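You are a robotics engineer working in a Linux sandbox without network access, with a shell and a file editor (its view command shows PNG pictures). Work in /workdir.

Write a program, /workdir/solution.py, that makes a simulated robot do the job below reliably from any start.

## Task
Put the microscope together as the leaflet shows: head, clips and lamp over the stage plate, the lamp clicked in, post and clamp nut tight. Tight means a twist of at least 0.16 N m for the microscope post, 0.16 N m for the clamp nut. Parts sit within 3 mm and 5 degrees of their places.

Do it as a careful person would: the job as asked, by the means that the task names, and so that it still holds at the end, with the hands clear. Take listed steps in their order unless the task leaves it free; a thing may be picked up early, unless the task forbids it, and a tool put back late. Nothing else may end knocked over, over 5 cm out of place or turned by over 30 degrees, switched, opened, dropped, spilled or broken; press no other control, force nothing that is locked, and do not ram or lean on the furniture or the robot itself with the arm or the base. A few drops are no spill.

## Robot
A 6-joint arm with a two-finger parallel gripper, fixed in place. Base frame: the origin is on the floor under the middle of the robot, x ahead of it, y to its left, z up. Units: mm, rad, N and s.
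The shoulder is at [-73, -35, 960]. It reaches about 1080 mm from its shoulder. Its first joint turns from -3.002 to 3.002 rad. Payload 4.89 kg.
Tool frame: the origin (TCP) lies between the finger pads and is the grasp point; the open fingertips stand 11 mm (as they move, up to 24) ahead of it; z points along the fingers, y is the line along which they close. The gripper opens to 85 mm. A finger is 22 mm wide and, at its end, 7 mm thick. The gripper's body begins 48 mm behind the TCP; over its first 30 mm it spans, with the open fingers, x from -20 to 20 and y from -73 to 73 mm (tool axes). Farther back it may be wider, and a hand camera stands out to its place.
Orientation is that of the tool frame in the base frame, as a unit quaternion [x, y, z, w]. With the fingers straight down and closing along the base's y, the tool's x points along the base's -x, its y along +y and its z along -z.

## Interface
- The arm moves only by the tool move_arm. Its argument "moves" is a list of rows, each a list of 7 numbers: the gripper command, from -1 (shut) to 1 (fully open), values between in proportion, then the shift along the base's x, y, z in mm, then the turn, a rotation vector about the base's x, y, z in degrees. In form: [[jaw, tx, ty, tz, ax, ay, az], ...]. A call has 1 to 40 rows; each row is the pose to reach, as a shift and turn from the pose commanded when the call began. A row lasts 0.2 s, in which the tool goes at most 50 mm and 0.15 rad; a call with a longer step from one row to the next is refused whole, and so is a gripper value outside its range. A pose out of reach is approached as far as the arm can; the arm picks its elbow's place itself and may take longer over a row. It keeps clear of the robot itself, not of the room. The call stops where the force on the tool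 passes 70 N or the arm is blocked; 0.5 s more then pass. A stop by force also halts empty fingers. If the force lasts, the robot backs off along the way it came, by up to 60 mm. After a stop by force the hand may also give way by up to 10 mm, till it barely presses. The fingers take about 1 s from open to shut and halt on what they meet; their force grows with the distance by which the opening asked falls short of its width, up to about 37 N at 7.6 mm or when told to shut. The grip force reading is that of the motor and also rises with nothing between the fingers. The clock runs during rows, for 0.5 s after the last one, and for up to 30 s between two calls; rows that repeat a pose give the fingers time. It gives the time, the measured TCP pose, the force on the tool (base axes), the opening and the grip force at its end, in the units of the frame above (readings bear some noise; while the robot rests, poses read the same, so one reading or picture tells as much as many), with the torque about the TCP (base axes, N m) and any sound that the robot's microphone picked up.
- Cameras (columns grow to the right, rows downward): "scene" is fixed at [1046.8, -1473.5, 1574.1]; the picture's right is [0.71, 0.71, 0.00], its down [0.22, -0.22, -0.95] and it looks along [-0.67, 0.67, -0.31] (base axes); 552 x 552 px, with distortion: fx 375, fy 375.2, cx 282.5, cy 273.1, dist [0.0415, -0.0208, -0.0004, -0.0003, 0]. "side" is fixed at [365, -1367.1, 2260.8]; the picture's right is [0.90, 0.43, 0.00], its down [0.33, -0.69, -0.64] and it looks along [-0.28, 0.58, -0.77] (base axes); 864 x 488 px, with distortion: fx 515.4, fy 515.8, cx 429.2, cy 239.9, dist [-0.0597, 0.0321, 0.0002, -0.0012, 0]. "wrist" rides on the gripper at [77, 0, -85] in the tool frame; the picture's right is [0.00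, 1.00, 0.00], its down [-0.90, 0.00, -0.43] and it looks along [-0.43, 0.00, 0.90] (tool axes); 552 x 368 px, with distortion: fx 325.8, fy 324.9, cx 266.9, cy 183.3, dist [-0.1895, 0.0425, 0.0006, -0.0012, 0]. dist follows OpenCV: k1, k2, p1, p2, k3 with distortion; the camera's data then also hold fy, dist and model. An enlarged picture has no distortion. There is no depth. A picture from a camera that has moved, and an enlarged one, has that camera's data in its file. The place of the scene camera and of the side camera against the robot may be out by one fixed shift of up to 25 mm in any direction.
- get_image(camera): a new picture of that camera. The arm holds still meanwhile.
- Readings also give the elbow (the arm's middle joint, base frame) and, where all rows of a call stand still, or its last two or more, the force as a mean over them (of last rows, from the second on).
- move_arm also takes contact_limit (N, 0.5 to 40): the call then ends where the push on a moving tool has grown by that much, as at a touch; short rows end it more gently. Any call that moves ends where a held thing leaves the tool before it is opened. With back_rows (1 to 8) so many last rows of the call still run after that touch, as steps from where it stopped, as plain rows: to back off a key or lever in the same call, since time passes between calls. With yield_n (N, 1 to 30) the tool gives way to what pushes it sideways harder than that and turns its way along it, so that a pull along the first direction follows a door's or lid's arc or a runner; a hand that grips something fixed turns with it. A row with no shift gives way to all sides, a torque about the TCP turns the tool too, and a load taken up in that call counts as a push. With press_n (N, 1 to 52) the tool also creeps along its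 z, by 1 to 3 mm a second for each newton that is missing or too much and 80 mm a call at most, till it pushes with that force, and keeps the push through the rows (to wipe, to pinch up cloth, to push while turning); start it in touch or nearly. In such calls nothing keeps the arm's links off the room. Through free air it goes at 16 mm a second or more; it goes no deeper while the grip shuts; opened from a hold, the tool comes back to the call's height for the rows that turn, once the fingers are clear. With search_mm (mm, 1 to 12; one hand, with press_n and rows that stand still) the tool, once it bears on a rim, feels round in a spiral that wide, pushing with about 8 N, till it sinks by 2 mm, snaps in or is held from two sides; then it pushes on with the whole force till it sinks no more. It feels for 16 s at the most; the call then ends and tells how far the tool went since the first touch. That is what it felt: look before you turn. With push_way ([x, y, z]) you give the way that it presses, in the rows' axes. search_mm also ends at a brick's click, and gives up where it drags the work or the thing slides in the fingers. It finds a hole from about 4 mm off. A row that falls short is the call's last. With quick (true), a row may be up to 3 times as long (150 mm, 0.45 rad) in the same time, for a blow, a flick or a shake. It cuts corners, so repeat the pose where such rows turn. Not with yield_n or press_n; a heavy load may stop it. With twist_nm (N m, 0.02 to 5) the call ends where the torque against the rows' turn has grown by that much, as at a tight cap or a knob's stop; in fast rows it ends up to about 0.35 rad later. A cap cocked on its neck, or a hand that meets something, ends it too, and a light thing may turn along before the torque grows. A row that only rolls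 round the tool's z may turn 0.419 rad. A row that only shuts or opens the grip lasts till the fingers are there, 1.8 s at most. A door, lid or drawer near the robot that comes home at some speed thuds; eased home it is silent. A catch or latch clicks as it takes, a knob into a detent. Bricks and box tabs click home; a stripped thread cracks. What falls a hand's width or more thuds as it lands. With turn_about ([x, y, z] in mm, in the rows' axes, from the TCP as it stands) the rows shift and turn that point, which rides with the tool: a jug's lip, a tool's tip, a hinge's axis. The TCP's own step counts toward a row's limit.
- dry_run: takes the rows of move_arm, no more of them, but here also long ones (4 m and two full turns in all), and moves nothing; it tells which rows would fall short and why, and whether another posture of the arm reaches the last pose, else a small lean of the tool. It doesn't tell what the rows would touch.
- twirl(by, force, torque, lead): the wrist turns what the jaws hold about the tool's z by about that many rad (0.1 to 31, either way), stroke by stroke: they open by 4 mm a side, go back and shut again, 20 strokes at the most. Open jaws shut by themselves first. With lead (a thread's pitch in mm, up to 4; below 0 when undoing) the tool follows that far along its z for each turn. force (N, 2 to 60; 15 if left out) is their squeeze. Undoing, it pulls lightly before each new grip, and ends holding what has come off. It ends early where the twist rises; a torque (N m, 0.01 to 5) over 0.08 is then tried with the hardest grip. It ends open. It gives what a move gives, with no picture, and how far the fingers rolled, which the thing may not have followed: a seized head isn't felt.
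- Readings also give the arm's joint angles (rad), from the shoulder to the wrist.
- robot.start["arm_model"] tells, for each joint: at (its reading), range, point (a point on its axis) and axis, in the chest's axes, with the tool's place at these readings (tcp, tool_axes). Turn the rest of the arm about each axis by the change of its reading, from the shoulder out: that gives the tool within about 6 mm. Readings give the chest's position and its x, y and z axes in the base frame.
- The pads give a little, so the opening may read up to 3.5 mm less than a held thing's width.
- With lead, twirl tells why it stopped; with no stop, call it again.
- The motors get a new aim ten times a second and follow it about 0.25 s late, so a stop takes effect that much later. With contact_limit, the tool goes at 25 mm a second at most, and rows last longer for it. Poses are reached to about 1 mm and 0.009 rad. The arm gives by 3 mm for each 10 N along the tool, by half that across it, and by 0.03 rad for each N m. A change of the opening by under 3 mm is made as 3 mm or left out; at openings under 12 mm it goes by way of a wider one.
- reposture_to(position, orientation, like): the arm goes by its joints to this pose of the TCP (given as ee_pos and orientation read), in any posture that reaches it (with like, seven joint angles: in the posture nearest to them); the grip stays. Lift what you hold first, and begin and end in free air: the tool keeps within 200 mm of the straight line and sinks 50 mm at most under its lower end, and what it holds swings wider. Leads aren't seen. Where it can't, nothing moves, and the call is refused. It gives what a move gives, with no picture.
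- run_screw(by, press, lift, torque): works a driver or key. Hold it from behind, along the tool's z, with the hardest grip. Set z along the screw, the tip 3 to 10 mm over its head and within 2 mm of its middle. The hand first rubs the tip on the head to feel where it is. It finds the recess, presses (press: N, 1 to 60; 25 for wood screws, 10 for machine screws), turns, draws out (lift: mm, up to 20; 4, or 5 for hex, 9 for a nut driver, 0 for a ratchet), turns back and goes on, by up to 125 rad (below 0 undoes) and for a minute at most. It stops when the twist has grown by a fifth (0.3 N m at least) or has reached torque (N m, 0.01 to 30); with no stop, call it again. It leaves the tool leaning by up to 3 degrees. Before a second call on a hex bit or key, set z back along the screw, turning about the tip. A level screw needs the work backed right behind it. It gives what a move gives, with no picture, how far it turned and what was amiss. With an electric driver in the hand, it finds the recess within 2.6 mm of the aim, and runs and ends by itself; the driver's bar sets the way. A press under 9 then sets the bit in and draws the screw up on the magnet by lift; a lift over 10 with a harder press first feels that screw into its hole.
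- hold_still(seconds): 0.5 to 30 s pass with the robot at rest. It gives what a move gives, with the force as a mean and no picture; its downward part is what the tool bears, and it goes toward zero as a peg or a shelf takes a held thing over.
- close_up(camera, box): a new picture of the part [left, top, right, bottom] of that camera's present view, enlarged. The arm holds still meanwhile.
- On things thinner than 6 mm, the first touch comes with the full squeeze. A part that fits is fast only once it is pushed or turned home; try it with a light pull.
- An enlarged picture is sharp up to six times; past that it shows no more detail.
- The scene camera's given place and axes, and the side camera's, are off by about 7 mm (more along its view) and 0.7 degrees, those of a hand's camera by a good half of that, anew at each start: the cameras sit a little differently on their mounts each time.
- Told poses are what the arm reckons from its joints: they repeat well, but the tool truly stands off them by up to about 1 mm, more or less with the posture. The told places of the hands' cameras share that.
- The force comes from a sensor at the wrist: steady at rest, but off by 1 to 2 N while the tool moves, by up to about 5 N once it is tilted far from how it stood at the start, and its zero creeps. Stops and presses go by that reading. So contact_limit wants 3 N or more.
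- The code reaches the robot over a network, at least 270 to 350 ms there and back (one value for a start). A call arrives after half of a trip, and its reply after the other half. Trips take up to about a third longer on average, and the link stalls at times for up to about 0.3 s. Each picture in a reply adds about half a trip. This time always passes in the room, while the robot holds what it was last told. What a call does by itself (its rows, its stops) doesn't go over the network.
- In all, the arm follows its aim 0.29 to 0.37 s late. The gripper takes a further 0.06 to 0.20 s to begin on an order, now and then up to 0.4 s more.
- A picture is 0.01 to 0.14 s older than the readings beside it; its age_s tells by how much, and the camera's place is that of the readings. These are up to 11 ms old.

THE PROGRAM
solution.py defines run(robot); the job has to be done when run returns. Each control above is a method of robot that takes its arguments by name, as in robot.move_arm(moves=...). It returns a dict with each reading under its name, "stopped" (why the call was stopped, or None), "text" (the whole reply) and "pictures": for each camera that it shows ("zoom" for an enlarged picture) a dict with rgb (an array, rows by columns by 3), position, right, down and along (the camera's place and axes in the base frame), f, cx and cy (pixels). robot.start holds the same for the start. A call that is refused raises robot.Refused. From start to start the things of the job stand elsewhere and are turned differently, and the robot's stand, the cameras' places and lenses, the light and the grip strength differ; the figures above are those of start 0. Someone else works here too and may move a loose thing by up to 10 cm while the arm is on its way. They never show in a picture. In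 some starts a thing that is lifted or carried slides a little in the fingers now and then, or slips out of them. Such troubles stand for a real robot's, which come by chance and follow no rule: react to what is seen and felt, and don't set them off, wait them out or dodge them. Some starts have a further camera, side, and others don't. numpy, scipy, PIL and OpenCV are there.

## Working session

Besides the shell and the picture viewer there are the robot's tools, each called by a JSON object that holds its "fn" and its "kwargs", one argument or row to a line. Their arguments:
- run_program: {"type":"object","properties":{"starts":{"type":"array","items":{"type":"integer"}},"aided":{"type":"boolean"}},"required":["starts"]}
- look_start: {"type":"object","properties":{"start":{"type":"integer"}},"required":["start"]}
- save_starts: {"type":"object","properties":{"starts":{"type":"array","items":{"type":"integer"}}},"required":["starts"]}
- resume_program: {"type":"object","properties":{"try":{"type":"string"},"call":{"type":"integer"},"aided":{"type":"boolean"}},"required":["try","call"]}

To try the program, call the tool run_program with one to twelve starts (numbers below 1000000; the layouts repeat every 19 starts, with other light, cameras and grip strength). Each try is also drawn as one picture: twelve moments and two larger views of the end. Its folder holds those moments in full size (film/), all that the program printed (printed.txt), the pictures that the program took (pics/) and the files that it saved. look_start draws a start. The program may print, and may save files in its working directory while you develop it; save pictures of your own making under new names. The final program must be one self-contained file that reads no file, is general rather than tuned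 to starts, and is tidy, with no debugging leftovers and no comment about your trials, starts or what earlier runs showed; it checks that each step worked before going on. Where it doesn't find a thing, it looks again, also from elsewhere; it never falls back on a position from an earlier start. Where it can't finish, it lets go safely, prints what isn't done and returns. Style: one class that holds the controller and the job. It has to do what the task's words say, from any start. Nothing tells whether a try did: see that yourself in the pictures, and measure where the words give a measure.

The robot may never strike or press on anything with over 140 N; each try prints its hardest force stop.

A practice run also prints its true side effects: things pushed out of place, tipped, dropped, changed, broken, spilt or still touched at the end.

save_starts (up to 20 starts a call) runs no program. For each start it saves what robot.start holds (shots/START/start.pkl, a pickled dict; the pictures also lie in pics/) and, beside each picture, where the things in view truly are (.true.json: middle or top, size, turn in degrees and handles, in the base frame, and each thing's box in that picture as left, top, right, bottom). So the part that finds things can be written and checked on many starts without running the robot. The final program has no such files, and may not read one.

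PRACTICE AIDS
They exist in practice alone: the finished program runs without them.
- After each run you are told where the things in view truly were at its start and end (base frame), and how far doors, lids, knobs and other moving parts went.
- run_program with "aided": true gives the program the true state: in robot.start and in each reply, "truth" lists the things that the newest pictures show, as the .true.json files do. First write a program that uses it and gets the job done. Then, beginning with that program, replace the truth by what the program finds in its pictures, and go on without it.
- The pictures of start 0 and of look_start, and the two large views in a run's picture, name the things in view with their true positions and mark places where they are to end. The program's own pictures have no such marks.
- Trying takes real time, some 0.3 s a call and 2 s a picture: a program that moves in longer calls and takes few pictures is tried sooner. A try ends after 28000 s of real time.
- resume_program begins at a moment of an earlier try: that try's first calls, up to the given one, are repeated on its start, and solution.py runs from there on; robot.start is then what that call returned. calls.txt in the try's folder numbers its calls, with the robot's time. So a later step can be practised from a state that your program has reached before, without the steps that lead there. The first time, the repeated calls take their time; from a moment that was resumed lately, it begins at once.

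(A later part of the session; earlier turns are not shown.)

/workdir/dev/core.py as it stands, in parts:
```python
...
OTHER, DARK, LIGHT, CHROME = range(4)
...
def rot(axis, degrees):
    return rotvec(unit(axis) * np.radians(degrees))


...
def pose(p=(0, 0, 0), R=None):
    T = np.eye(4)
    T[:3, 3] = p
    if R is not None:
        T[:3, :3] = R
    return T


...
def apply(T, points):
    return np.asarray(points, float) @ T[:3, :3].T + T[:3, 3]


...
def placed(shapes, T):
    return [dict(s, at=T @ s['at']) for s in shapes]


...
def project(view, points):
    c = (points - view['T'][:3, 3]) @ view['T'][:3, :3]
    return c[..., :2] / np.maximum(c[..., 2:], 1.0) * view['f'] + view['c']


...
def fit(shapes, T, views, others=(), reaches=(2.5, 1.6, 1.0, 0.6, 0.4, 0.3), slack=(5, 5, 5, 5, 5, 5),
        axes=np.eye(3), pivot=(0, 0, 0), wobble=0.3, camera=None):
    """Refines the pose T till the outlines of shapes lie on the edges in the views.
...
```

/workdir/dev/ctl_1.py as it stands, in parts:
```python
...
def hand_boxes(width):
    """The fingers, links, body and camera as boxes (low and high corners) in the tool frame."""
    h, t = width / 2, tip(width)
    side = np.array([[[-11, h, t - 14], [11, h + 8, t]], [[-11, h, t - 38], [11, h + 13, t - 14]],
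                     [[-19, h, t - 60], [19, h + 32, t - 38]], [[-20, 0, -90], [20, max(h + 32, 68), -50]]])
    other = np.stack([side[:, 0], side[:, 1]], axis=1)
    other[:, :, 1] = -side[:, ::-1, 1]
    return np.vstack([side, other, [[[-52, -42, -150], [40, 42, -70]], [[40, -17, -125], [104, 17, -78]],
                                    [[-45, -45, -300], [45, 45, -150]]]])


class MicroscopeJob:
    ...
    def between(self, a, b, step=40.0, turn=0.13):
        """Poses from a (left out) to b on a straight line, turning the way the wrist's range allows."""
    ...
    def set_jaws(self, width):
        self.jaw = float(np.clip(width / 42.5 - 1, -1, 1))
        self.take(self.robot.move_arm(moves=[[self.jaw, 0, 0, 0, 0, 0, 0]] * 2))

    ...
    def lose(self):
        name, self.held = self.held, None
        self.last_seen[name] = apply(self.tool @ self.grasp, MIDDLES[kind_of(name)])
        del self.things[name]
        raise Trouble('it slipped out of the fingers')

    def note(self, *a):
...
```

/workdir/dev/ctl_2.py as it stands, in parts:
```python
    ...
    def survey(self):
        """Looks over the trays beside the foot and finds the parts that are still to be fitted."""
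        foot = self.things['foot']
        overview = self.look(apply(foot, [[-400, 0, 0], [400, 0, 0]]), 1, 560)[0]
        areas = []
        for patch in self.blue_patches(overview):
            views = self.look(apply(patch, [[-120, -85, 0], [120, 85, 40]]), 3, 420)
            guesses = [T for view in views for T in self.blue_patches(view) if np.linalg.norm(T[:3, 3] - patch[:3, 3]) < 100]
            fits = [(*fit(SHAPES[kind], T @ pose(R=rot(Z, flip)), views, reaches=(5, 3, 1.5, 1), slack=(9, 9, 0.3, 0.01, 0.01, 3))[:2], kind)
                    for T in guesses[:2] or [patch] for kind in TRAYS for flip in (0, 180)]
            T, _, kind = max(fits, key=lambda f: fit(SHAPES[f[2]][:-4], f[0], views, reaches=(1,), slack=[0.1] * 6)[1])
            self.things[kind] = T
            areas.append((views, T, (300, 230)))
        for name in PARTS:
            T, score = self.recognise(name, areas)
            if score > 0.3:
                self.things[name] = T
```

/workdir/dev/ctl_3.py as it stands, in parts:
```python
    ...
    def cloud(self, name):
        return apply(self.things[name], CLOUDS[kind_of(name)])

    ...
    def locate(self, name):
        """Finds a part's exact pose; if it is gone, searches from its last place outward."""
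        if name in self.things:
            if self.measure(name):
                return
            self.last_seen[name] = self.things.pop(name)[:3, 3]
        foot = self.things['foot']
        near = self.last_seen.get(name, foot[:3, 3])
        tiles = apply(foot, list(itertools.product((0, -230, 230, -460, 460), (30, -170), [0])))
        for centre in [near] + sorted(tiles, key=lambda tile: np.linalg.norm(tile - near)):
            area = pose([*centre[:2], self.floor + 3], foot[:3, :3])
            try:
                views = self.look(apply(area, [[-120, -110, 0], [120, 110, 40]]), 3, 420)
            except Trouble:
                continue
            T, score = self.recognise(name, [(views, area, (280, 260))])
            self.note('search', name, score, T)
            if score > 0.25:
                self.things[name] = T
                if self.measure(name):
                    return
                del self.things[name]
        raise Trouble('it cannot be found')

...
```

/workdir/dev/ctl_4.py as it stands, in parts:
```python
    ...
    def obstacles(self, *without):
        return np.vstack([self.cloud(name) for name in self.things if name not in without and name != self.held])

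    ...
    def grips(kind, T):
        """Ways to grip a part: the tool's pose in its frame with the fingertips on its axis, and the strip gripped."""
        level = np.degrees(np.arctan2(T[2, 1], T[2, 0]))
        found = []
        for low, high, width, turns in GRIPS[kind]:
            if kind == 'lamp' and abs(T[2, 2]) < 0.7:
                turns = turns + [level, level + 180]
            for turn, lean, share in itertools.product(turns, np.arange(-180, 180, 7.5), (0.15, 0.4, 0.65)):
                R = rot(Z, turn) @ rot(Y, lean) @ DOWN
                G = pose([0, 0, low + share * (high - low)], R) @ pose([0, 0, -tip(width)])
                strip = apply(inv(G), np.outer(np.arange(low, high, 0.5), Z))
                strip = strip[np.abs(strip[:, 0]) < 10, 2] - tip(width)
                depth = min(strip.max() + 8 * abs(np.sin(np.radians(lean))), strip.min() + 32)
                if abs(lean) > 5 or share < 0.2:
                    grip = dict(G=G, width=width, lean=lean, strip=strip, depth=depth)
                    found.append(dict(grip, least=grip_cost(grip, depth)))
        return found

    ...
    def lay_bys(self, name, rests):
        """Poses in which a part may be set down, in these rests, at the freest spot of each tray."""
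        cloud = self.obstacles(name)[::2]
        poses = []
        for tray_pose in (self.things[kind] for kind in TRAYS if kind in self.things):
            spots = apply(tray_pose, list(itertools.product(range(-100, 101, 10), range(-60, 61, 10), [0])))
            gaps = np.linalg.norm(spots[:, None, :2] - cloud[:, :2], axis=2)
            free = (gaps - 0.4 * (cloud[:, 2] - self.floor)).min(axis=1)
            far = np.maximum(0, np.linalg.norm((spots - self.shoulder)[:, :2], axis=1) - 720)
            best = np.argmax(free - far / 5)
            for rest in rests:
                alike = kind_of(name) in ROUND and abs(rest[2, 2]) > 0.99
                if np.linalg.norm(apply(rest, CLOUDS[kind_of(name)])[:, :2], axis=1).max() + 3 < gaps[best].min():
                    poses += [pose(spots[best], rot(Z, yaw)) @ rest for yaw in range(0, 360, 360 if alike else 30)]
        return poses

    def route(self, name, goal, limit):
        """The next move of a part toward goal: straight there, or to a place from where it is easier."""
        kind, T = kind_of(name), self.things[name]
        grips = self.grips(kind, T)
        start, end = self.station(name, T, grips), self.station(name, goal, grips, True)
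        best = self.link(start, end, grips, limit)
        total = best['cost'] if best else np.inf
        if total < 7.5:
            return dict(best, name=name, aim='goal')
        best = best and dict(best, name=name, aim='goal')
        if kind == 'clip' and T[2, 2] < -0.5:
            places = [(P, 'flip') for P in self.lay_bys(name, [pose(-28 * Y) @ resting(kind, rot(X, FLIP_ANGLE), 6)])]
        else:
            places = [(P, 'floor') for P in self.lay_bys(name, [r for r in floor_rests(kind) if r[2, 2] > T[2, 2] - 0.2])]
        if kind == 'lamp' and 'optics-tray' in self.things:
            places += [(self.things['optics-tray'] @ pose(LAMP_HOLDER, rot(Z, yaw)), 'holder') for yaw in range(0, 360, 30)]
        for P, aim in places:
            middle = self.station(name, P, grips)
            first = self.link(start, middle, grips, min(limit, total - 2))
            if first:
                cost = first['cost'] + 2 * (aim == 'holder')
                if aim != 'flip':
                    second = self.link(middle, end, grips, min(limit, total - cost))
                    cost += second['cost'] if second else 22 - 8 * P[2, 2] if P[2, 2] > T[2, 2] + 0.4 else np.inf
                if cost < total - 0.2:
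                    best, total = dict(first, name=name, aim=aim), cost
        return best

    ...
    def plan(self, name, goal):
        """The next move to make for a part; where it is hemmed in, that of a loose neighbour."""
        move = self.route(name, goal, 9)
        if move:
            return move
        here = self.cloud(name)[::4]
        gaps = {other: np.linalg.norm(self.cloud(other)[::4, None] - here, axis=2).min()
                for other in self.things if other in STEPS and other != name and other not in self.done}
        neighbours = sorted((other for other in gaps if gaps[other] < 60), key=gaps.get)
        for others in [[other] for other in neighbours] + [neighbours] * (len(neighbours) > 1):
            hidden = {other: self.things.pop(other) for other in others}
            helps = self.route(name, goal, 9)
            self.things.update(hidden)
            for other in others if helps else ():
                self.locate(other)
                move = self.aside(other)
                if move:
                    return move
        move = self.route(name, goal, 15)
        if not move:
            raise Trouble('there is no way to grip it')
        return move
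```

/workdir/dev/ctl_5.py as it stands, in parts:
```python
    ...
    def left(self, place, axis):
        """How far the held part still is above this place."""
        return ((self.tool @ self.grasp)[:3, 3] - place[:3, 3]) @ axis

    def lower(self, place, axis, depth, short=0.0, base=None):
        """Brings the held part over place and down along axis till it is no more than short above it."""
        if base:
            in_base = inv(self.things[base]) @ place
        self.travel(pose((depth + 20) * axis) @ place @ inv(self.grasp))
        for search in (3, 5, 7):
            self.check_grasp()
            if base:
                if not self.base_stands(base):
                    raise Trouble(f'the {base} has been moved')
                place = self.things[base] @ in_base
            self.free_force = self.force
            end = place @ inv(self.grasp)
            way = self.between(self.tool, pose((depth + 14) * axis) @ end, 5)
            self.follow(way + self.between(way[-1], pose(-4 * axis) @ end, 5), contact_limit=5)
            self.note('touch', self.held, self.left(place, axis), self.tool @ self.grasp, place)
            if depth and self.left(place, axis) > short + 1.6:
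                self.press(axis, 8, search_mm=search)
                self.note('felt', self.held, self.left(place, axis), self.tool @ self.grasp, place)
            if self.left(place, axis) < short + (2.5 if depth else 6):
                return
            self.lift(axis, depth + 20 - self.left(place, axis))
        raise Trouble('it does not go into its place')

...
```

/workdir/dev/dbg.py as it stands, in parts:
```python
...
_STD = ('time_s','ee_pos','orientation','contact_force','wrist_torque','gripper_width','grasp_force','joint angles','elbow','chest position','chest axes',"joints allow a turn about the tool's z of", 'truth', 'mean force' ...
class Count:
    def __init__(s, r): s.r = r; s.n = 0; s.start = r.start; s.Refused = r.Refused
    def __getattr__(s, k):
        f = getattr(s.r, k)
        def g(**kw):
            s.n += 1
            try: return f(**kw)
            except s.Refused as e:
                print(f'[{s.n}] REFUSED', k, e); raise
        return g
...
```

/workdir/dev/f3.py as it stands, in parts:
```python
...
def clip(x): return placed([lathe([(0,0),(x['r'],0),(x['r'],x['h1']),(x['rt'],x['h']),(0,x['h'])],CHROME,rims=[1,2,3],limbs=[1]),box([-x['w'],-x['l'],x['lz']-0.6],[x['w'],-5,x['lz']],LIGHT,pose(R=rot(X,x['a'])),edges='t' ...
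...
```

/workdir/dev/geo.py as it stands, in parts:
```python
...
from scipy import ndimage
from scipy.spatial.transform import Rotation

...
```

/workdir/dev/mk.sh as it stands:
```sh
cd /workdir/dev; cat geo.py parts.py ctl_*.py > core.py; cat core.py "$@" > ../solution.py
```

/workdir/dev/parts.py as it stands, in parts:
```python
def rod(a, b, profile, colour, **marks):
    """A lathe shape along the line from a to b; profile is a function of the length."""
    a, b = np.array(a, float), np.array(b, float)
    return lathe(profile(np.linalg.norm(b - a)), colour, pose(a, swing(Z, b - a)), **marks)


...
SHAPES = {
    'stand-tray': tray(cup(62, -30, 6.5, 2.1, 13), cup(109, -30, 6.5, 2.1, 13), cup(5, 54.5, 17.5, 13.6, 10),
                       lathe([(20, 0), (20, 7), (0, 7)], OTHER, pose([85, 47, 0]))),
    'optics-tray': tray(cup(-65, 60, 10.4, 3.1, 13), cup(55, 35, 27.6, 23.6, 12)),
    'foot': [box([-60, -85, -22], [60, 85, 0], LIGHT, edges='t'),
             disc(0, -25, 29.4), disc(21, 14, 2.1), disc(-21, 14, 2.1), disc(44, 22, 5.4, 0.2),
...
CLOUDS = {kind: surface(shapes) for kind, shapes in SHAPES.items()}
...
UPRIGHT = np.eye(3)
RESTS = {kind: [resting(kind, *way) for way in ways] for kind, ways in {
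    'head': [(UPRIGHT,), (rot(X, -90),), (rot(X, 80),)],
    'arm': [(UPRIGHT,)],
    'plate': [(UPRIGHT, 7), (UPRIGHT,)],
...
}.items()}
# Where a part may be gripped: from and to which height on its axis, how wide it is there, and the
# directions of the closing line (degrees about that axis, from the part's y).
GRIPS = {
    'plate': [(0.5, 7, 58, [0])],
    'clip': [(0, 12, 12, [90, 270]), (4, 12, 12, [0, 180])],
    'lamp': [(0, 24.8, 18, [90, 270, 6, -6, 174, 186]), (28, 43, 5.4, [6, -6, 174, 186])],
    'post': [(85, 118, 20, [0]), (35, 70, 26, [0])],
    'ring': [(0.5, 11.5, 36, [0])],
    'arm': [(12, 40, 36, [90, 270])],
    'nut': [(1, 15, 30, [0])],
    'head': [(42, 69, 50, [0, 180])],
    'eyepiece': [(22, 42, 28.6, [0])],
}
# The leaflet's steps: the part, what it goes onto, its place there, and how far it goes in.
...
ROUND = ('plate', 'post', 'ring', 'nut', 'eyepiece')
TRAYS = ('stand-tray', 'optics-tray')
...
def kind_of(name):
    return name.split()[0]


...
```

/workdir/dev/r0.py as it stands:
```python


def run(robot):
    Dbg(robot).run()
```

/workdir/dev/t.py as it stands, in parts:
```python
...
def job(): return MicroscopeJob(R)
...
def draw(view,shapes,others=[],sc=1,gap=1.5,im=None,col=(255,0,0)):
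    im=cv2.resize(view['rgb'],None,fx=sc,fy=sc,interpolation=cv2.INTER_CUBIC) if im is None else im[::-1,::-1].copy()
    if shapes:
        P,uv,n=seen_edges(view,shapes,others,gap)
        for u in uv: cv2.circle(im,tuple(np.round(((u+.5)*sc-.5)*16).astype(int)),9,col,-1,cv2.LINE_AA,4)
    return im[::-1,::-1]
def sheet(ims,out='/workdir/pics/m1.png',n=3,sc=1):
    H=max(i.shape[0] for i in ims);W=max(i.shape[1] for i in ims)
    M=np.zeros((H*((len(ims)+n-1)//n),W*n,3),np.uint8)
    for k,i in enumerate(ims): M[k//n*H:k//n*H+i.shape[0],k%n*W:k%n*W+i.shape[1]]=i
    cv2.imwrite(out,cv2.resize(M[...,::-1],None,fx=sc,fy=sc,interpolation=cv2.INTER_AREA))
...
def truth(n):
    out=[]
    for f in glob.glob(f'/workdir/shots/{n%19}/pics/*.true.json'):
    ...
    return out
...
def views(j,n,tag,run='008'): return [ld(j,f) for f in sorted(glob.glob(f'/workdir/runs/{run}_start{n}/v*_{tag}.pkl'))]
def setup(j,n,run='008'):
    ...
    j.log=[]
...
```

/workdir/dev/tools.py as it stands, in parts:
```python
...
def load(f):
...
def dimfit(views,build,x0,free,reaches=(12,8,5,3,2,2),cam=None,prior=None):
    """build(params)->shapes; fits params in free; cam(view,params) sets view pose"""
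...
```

View /workdir/pics/m1.png

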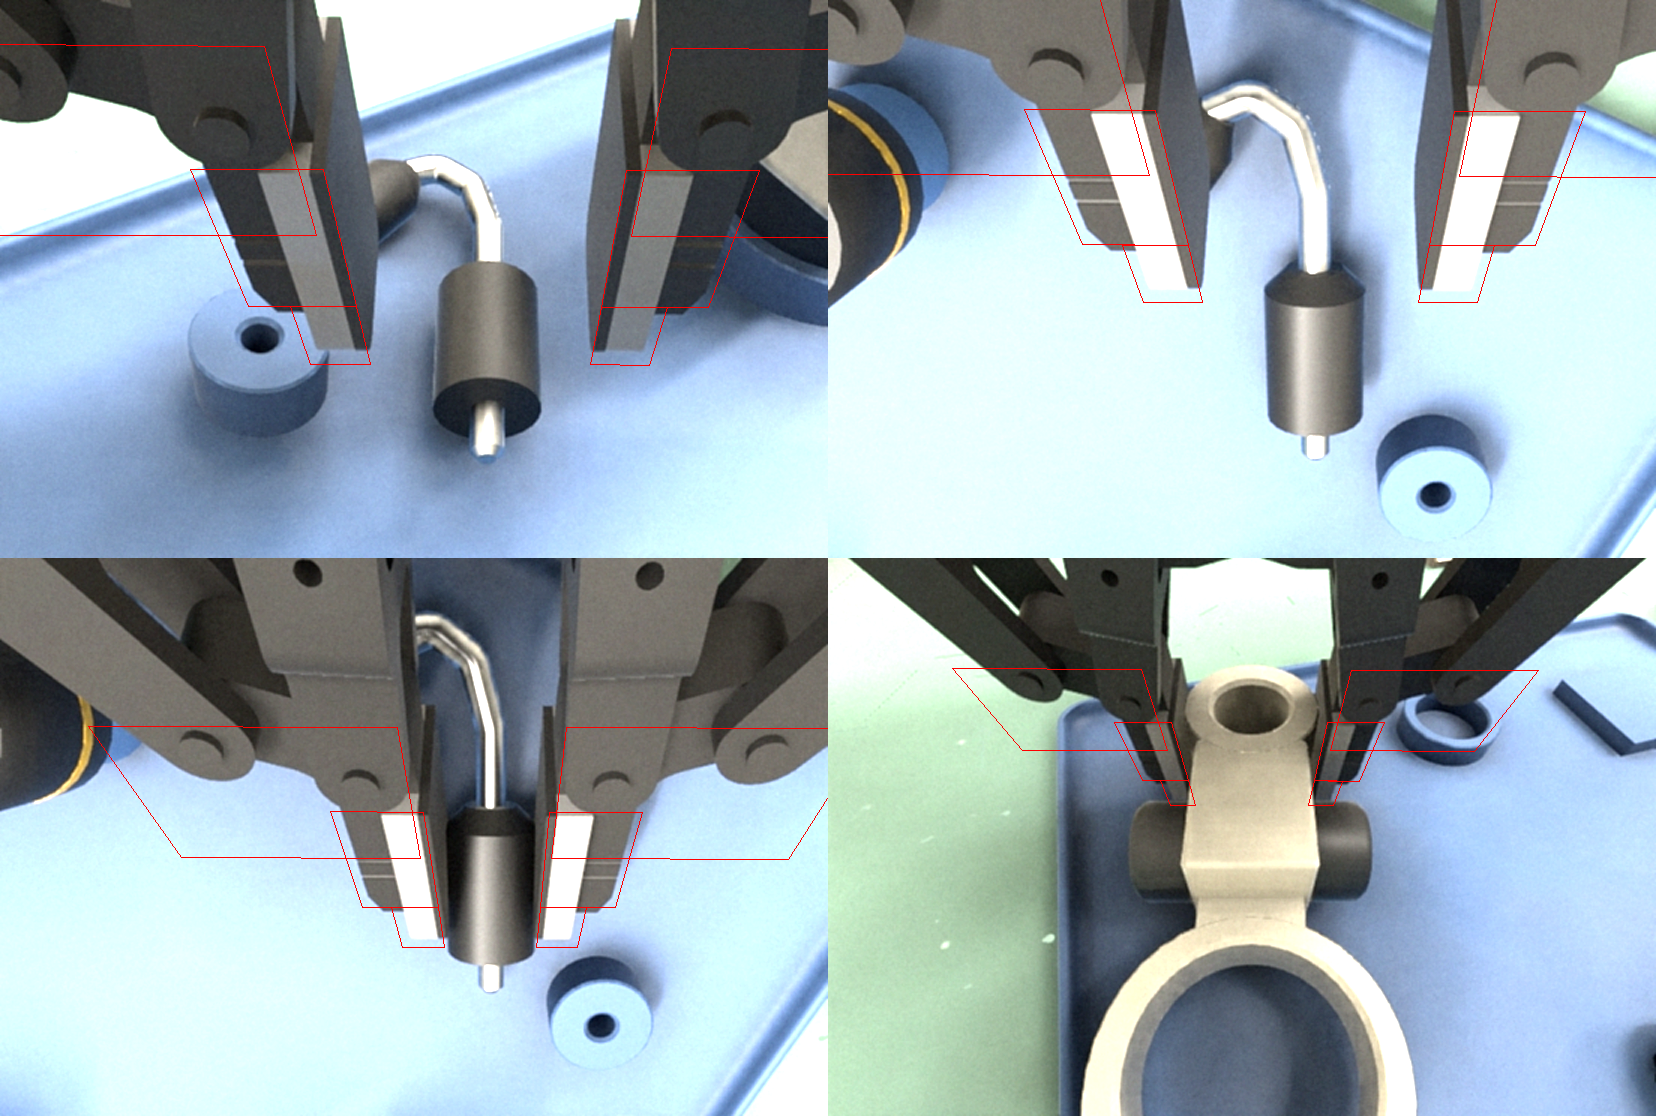

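```bash
cd /workdir/dev; cat > a19.py <<'E'
from t import *
from tools import dimfit
j=job(); ims=[]
for n,k,tag in ((3,'optics-tray','R'),(11,'stand-tray','L'),(11,'optics-tray','R'),(15,'stand-tray','L'),(15,'optics-tray','R'),(7,'stand-tray','L')):
    F=setup(j,n); vs=views(j,n,tag); T=pickle.load(open(f'things{n}.pkl','rb'))[k]
    tr=[x for x in truth(n) if 'tray' in x['name'] and np.linalg.norm(np.array(x['centre'])[:2]-T[:2,3])<20][0]
    P=pose([*tr['centre'][:2],744],rot(Z,tr['yaw']))
    H,s=fit(SHAPES[k][:-4],P,vs,reaches=(2,1.5,1),slack=(3,3,3,.01,.01,1))[:2]
    print(n,k,'holders only',(H[:3,3]-P[:3,3])@P[:3,:3],round(s,2))
    def build(x):
        c=[(x['a'],x['b'],x['z']),(-x['a'],x['b'],x['z']),(-x['a'],-x['b'],x['z']),(x['a'],-x['b'],x['z'])]
        return placed([rod(a,b,lambda n:[(x['r'],0),(x['r'],n)],OTHER,limbs=[0]) for a,b in zip(c,c[1:]+c[:1])],P@pose([x['x'],x['y'],0]))
    x=dimfit(vs,build,dict(a=137.5,b=102.5,z=2,r=2.5,x=0,y=0),['a','b','z','r'],(4,3,2,2))
    if n==11:
        for v in vs[:3]:
            u=project(v,apply(P,[135,-100,0])).astype(int); im=draw(v,build(x),sc=5,gap=6)[::-1,::-1]; u=np.clip(u*5,200,[552*5-200,368*5-200])
            ims.append(im[u[1]-200:u[1]+200,u[0]-200:u[0]+200][::-1,::-1])
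sheet(ims,n=3)
E
python a19.py
```

```text
3 optics-tray holders only [ 0.03 -0.11 -0.35] 0.56
rms px 0.3 inl 0.83 {'a': 136.43, 'b': 101.99, 'z': 3.79, 'r': 2.07}
11 stand-tray holders only [0.85 0.13 0.05] 0.58
rms px 0.278 inl 0.85 {'a': 135.95, 'b': 101.25, 'z': 4.38, 'r': 1.77}
11 optics-tray holders only [ 0.43 -0.14 -0.73] 0.5
rms px 0.285 inl 0.82 {'a': 136.2, 'b': 101.52, 'z': 3.92, 'r': 1.86}
15 stand-tray holders only [ 0.8   0.66 -0.65] 0.58
rms px 0.339 inl 0.73 {'a': 137.29, 'b': 103.31, 'z': 2.1, 'r': 2.06}
15 optics-tray holders only [ 0.1  -0.64 -0.86] 0.54
rms px 0.356 inl 0.81 {'a': 137.25, 'b': 102.46, 'z': 2.14, 'r': 2.07}
7 stand-tray holders only [ 0.09  0.68 -0.74] 0.42
rms px 0.335 inl 0.67 {'a': 138.05, 'b': 102.17, 'z': 2.9, 'r': 1.74}
```

View /workdir/pics/m1.png

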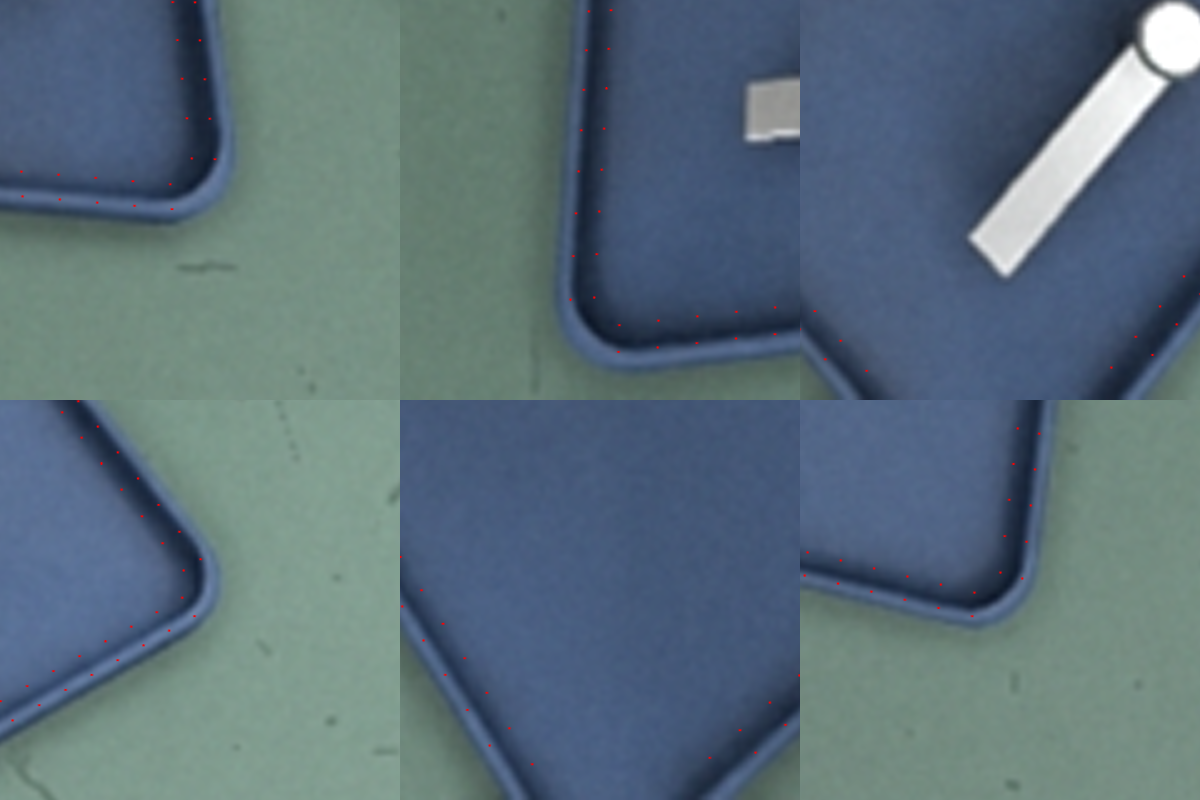

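```bash
cd /workdir/dev; python - <<'E'
def sub(f,*pairs):
    s=open(f).read()
    for a,b in pairs:
        assert s.count(a)==1,(f,a,s.count(a))
        s=s.replace(a,b)
    open(f,'w').write(s)
import inspect
open('ed.py','w').write('''def sub(f,*pairs):
    s=open(f).read()
    for a,b in pairs:
        assert s.count(a)==1,(f,a,s.count(a))
        s=s.replace(a,b)
    open(f,'w').write(s)
''')
sub('ctl_1.py',("[[-11, h, t - 14], [11, h + 8, t]], [[-11, h, t - 38], [11, h + 13, t - 14]]","[[-11, h, t - 7], [11, h + 8, t]], [[-11, h, t - 38], [11, h + 13, t - 7]]"),
("""        del self.things[name]
        raise""","""        del self.things[name]
        self.set_jaws(60)
        raise"""))
sub('ctl_2.py',("""            self.things[kind] = T
""","""            T = self.things[kind] = fit(SHAPES[kind][:-4], T, views, reaches=(3, 2, 1.2, 1), slack=(3, 3, 0.01, 0.01, 0.01, 0.3))[0]
"""),("slack=(9, 9, 0.3, 0.01, 0.01, 3)","slack=(9, 9, 0.01, 0.01, 0.01, 3)"))
sub('parts.py',("'arm': [(UPRIGHT,)],","'arm': [(UPRIGHT,), (rot(Y, 90),), (rot(Y, -90),), (rot(X, 180),)],"),
("'head': [(UPRIGHT,), (rot(X, -90),), (rot(X, 80),)],","'head': [(UPRIGHT,), (rot(X, -90),), (rot(X, 88),), (rot(Y, 90),), (rot(Y, -90),)],"),
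("""# Where a part may be gripped: from and to which height on its axis, how wide it is there, and the
# directions of the closing line (degrees about that axis, from the part's y).
GRIPS = {
    'plate': [(0.5, 7, 58, [0])],
    'clip': [(0, 12, 12, [90, 270]), (4, 12, 12, [0, 180])],
    'lamp': [(0, 24.8, 18, [90, 270, 6, -6, 174, 186]), (28, 43, 5.4, [6, -6, 174, 186])],
    'post': [(85, 118, 20, [0]), (35, 70, 26, [0])],
    'ring': [(0.5, 11.5, 36, [0])],
    'arm': [(12, 40, 36, [90, 270])],
    'nut': [(1, 15, 30, [0])],
    'head': [(42, 69, 50, [0, 180])],
    'eyepiece': [(22, 42, 28.6, [0])],
}""","""# Where a part may be gripped: the y of an upright line through it, from and to which height on that line,
# how wide the part is there, and the directions of the closing line (degrees about z, from the part's y).
GRIPS = {
    'plate': [(0, 0.5, 7, 58, [0])],
    'clip': [(0, 0, 12, 12, [90, 270]), (0, 4, 12, 12, [0, 180])],
    'lamp': [(0, 0, 24.8, 18, [90, 270, 6, -6, 174, 186]), (0, 28, 43, 5.4, [6, -6, 174, 186])],
    'post': [(0, 85, 118, 20, [0]), (0, 35, 70, 26, [0])],
    'ring': [(0, 0.5, 11.5, 36, [0])],
    'arm': [(-15.4, 27, 40, 66.8, [0, 180])],
    'nut': [(0, 1, 15, 30, [0])],
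    'head': [(0, 42, 69, 50, [0, 180])],
    'eyepiece': [(0, 22, 42, 28.6, [0])],
}"""))
sub('ctl_4.py',("for low, high, width, turns in GRIPS[kind]:","for y, low, high, width, turns in GRIPS[kind]:"),
("(0.15, 0.4, 0.65)):","(0.15, 0.45, 0.75, 1.05)):"),
("G = pose([0, 0, low + share","G = pose([0, y, low + share"),
("np.outer(np.arange(low, high, 0.5), Z))","y * Y + np.outer(np.arange(low, high, 0.5), Z))"),
("""            best = np.argmax(free - far / 5)
            for rest in rests:
                alike = kind_of(name) in ROUND and abs(rest[2, 2]) > 0.99
                if np.linalg.norm(apply(rest, CLOUDS[kind_of(name)])[:, :2], axis=1).max() + 3 < gaps[best].min():
                    poses += [pose(spots[best], rot(Z, yaw)) @ rest for yaw in range(0, 360, 360 if alike else 30)]
        return poses
""","""            best = spots[np.argmax(free - far / 5)]
            for rest in rests:
                alike = kind in ROUND and abs(rest[2, 2]) > 0.99
                poses += [pose(best, rot(Z, yaw)) @ rest for yaw in range(0, 360, 360 if alike else 30)]
        plan = KDTree(cloud[:, :2])
        return [P for P in poses if plan.query(apply(P, CLOUDS[kind][::3])[:, :2])[0].min() > 6]
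"""),("""        cloud = self.obstacles(name)[::2]
        poses = []
""","""        kind, cloud = kind_of(name), self.obstacles(name)[::2]
        poses = []
"""),("(self.things[kind] for kind in TRAYS if kind in self.things)","(self.things[tray_name] for tray_name in TRAYS if tray_name in self.things)"))
sub('geo.py',("from scipy.spatial.transform","from scipy.spatial import KDTree\nfrom scipy.spatial.transform"))
sub('ctl_3.py',("(30, -170), [0]","(40, -110), [0]"))
sub('ctl_5.py',("self.between(way[-1], pose(-4 * axis) @ end, 5)","self.between(way[-1], pose(-(1 if base else 4) * axis) @ end, 5)"),
("if depth and self.left(place, axis) > short + 1.6:","if depth and self.left(place, axis) > short + (1.8 if short or depth < 5 else 3):"),
("< short + (2.5 if depth else 6):","< short + (3 if depth else 6):"))
sub('dbg.py',("class Count:","""_LOG = open('log.txt', 'w', buffering=1); _print = print
def print(*a):
    _print(*a, file=_LOG)
    if not str(a[0]).lstrip().startswith(('[', '==')): _print(*a)
class Count:"""))
E
cat > lg.sh <<'E'
# lg.sh rundir [from-pattern] : condensed log
f=/workdir/runs/$1/log.txt
grep -v "\] \(before\|base\|down\|shut\|grasp\|plan\) \|went since\|fingers rolled" $f | cut -c1-${2:-130}
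E
sh mk.sh dbg.py r0.py; python a11.py 1 11
```

```text
1 lamp floor cost 2.8 lean -105 (16 15) w 18 held 21.0 play 3.5 6 [180.  33.  -9.] 3.9s
1 lamp goal cost 5.0 lean -38 (52 38) w 18 held 10.0 play 6 6 [44. 22.  0.] 0.3s
11 nut floor cost 2.1 lean 8 (8 8) w 30 held 9.5 play 6 6 [132.  23. -20.] 3.0s
11 clip 2 flip cost 5.7 lean 120 (48 36) w 12 held 4.5 play 6 6 [-195.  -85.   31.] 0.8s
11 clip 2 goal cost 2.7 lean 8 (9 8) w 12 held 7.5 play 6 6 [21. 14.  0.] 0.1s
11 lamp floor cost 8.7 lean -75 (15 15) w 18 held 9.0 play 2 2 [-231. -103.   -9.] 3.6s
11 lamp goal cost 4.8 lean -30 (60 30) w 18 held 9.5 play 6 6 [44. 22.  0.] 0.3s
```

```bash
cd /workdir/dev; sed -i 's/self.route(name, goal, 9)/self.route(name, goal, 7.5)/; s/if total < 7.5:/if total < 7:/' ctl_4.py; sh mk.sh dbg.py r0.py
```

```text
(no output)
```

{"fn": "run_program", "kwargs": {
  "starts": [1,19,28,35]
}}

```text
start 1: the program ran to its end; ended at 1260 s after 543 calls; force stops 0; side effects: none; picture: runs/015_start1/film.png
truly, at the start (base frame, mm): round stage plate middle [163.0, 791.0, 754.0], turned -49.0 degrees; stage clip middle [53.0, 727.0, 749.0], turned -11.0 degrees; stage clip middle [106.0, 713.0, 758.0], turned -49.0 degrees; stop ring middle [65.0, 813.0, 750.0], turned -49.0 degrees; focus arm middle [25.0, 890.0, 764.0], turned -49.0 degrees; microscope head middle [479.0, 458.0, 797.0], turned -53.0 degrees; eyepiece middle [324.0, 515.0, 766.0], turned -53.0 degrees; eyepiece middle [393.0, 401.0, 766.0], turned -138.0 degrees; spot lamp middle [446.0, 542.0, 752.0], turned -92.0 degrees; microscope post middle [118.0, 858.0, 811.0], turned -49.0 degrees; clamp nut middle [22.0, 776.0, 753.0], turned -49.0 degrees
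truly, at the end (base frame, mm): round stage plate middle [233.0, 643.0, 762.0], turned -65.0 degrees; stage clip middle [263.0, 643.0, 763.0], turned -45.0 degrees; stage clip middle [233.0, 672.0, 763.0], turned -45.0 degrees; stop ring middle [65.0, 813.0, 750.0], turned -49.0 degrees; focus arm middle [25.0, 890.0, 764.0], turned -49.0 degrees; microscope head middle [480.0, 458.0, 797.0], turned -53.0 degrees; eyepiece middle [332.0, 493.0, 766.0], turned -54.0 degrees; eyepiece middle [393.0, 401.0, 766.0], turned -138.0 degrees; spot lamp middle [281.0, 621.0, 770.0], turned -2.0 degrees; microscope post middle [118.0, 859.0, 811.0], turned -49.0 degrees; clamp nut middle [22.0, 776.0, 753.0], turned -49.0 degrees; blue parts tray middle [73.0, 827.0, 748.0], turned -49.0 degrees; microscope foot middle [251.0, 661.0, 759.0], turned -45.0 degrees
lamp: it cannot be found
lamp: it cannot be found
lamp: it cannot be found
lamp: it cannot be found
lamp: it cannot be found
lamp: it cannot be found
Stopped: the lamp could not be fitted. Not done: lamp, post, ring, arm, nut, head, eyepiece 1, eyepiece 2.

start 19: the program ran to its end; ended at 815 s after 355 calls; force stops 0; side effects: none; picture: runs/015_start19/film.png
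truly, at the start (base frame, mm): round stage plate middle [187.0, 823.0, 754.0], turned -47.0 degrees; stage clip middle [103.0, 776.0, 758.0], turned -47.0 degrees; stage clip middle [134.0, 742.0, 758.0], turned -47.0 degrees; stop ring middle [89.0, 841.0, 750.0], turned -47.0 degrees; focus arm middle [46.0, 917.0, 764.0], turned -47.0 degrees; microscope head middle [438.0, 439.0, 797.0], turned -87.0 degrees; eyepiece middle [350.0, 553.0, 766.0], turned -46.0 degrees; eyepiece middle [395.0, 506.0, 766.0], turned -46.0 degrees; spot lamp middle [421.0, 542.0, 752.0], turned -84.0 degrees; microscope post middle [140.0, 888.0, 811.0], turned -47.0 degrees; clamp nut middle [47.0, 802.0, 753.0], turned -47.0 degrees; microscope foot middle [286.0, 696.0, 759.0], turned -45.0 degrees
truly, at the end (base frame, mm): round stage plate middle [182.0, 869.0, 752.0], turned -69.0 degrees; stop ring middle [89.0, 841.0, 750.0], turned -47.0 degrees; focus arm middle [46.0, 917.0, 764.0], turned -47.0 degrees; microscope head middle [438.0, 439.0, 797.0], turned -87.0 degrees; eyepiece middle [350.0, 553.0, 766.0], turned -46.0 degrees; eyepiece middle [395.0, 506.0, 766.0], turned -46.0 degrees; microscope post middle [140.0, 888.0, 811.0], turned -47.0 degrees; clamp nut middle [47.0, 802.0, 753.0], turned -47.0 degrees; blue parts tray middle [448.0, 530.0, 748.0], turned -46.0 degrees
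plate: the fingers did not close on it as they should
plate: the fingers did not close on it as they should
plate: it cannot be found
plate: it cannot be found
plate: it cannot be found
plate: it cannot be found
Stopped: the plate could not be fitted. Not done: plate, clip 1, clip 2, lamp, post, ring, arm, nut, head, eyepiece 1, eyepiece 2.

start 28: the program ran to its end; ended at 1012 s after 326 calls; force stops 0; side effects: none; picture: runs/015_start28/film.png
truly, at the start (base frame, mm): round stage plate middle [230.0, 859.0, 754.0], turned -45.0 degrees; stage clip middle [147.0, 809.0, 758.0], turned -45.0 degrees; stage clip middle [180.0, 776.0, 758.0], turned -45.0 degrees; stop ring middle [142.0, 882.0, 750.0], turned -45.0 degrees; focus arm middle [85.0, 947.0, 764.0], turned -45.0 degrees; microscope head middle [556.0, 550.0, 797.0], turned -52.0 degrees; eyepiece middle [400.0, 605.0, 766.0], turned -52.0 degrees; eyepiece middle [483.0, 649.0, 766.0], turned 87.0 degrees; spot lamp middle [483.0, 523.0, 752.0], turned 89.0 degrees; microscope post middle [180.0, 923.0, 811.0], turned -45.0 degrees; clamp nut middle [91.0, 833.0, 753.0], turned -45.0 degrees; microscope foot middle [322.0, 732.0, 759.0], turned -45.0 degrees
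truly, at the end (base frame, mm): round stage plate middle [304.0, 714.0, 762.0], turned -60.0 degrees; stage clip middle [333.0, 714.0, 763.0], turned -45.0 degrees; stage clip middle [303.0, 743.0, 763.0], turned -45.0 degrees; stop ring middle [363.0, 773.0, 842.0], turned -67.0 degrees; focus arm middle [328.0, 741.0, 868.0], turned -47.0 degrees; microscope head middle [301.0, 716.0, 889.0], turned -47.0 degrees; eyepiece middle [310.0, 686.0, 937.0], turned -47.0 degrees; eyepiece middle [272.0, 727.0, 937.0], turned 94.0 degrees; spot lamp middle [358.0, 716.0, 788.0], turned -48.0 degrees; microscope post middle [363.0, 773.0, 833.0], turned -59.0 degrees; clamp nut middle [363.0, 773.0, 897.0], turned 42.0 degrees; microscope foot middle [322.0, 732.0, 759.0], turned -45.0 degrees; blue parts tray middle [496.0, 572.0, 748.0], turned -52.0 degrees; microscope leaflet middle [479.0, 957.0, 873.0], turned -49.0 degrees; blue parts tray middle [138.0, 887.0, 748.0], turned -45.0 degrees

start 35: the program ran to its end; ended at 892 s after 380 calls; force stops 0; side effects: none; picture: runs/015_start35/film.png
truly, at the start (base frame, mm): round stage plate middle [620.0, 495.0, 754.0], turned -90.0 degrees; stage clip middle [534.0, 518.0, 758.0], turned -73.0 degrees; stage clip middle [526.0, 472.0, 758.0], turned -90.0 degrees; stop ring middle [560.0, 575.0, 750.0], turned -90.0 degrees; focus arm middle [580.0, 660.0, 764.0], turned -90.0 degrees; microscope head middle [599.0, 42.0, 797.0], turned -100.0 degrees; eyepiece middle [535.0, 195.0, 766.0], turned -100.0 degrees; eyepiece middle [505.0, 41.0, 766.0], turned -12.0 degrees; spot lamp middle [647.0, 107.0, 753.0], turned -106.0 degrees; microscope post middle [630.0, 575.0, 811.0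], turned -90.0 degrees; clamp nut middle [503.0, 575.0, 753.0], turned -90.0 degrees; microscope foot middle [595.0, 340.0, 759.0], turned -90.0 degrees; blue parts tray middle [575.0, 102.0, 748.0], turned -100.0 degrees; blue parts tray middle [575.0, 580.0, 748.0], turned -90.0 degrees
truly, at the end (base frame, mm): round stage plate middle [569.0, 340.0, 762.0], turned -120.0 degrees; stage clip middle [590.0, 319.0, 763.0], turned -90.0 degrees; stage clip middle [590.0, 361.0, 763.0], turned -90.0 degrees; stop ring middle [560.0, 575.0, 750.0], turned -90.0 degrees; focus arm middle [580.0, 660.0, 764.0], turned -90.0 degrees; microscope head middle [507.0, 121.0, 789.0], turned -3.0 degrees; eyepiece middle [535.0, 195.0, 766.0], turned -100.0 degrees; eyepiece middle [505.0, 41.0, 766.0], turned -12.0 degrees; spot lamp middle [609.0, 304.0, 788.0], turned -95.0 degrees; microscope post middle [630.0, 575.0, 811.0], turned -90.0 degrees; clamp nut middle [503.0, 575.0, 753.0], turned -90.0 degrees; microscope foot middle [595.0, 340.0, 759.0], turned -90.0 degrees; microscope leaflet middle [876.0, 291.0, 873.0], turned -108.0 degrees; blue parts tray middle [575.0, 102.0, 748.0], turned -100.0 degrees; blue parts tray middle [575.0, 580.0, 748.0], turned -90.0 degrees
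lamp: it does not lie in the fingers as it should
lamp: it does not go into its place
lamp: it does not go into its place
Stopped: the lamp could not be fitted. Not done: lamp, post, ring, arm, nut, head, eyepiece 1, eyepiece 2.
```

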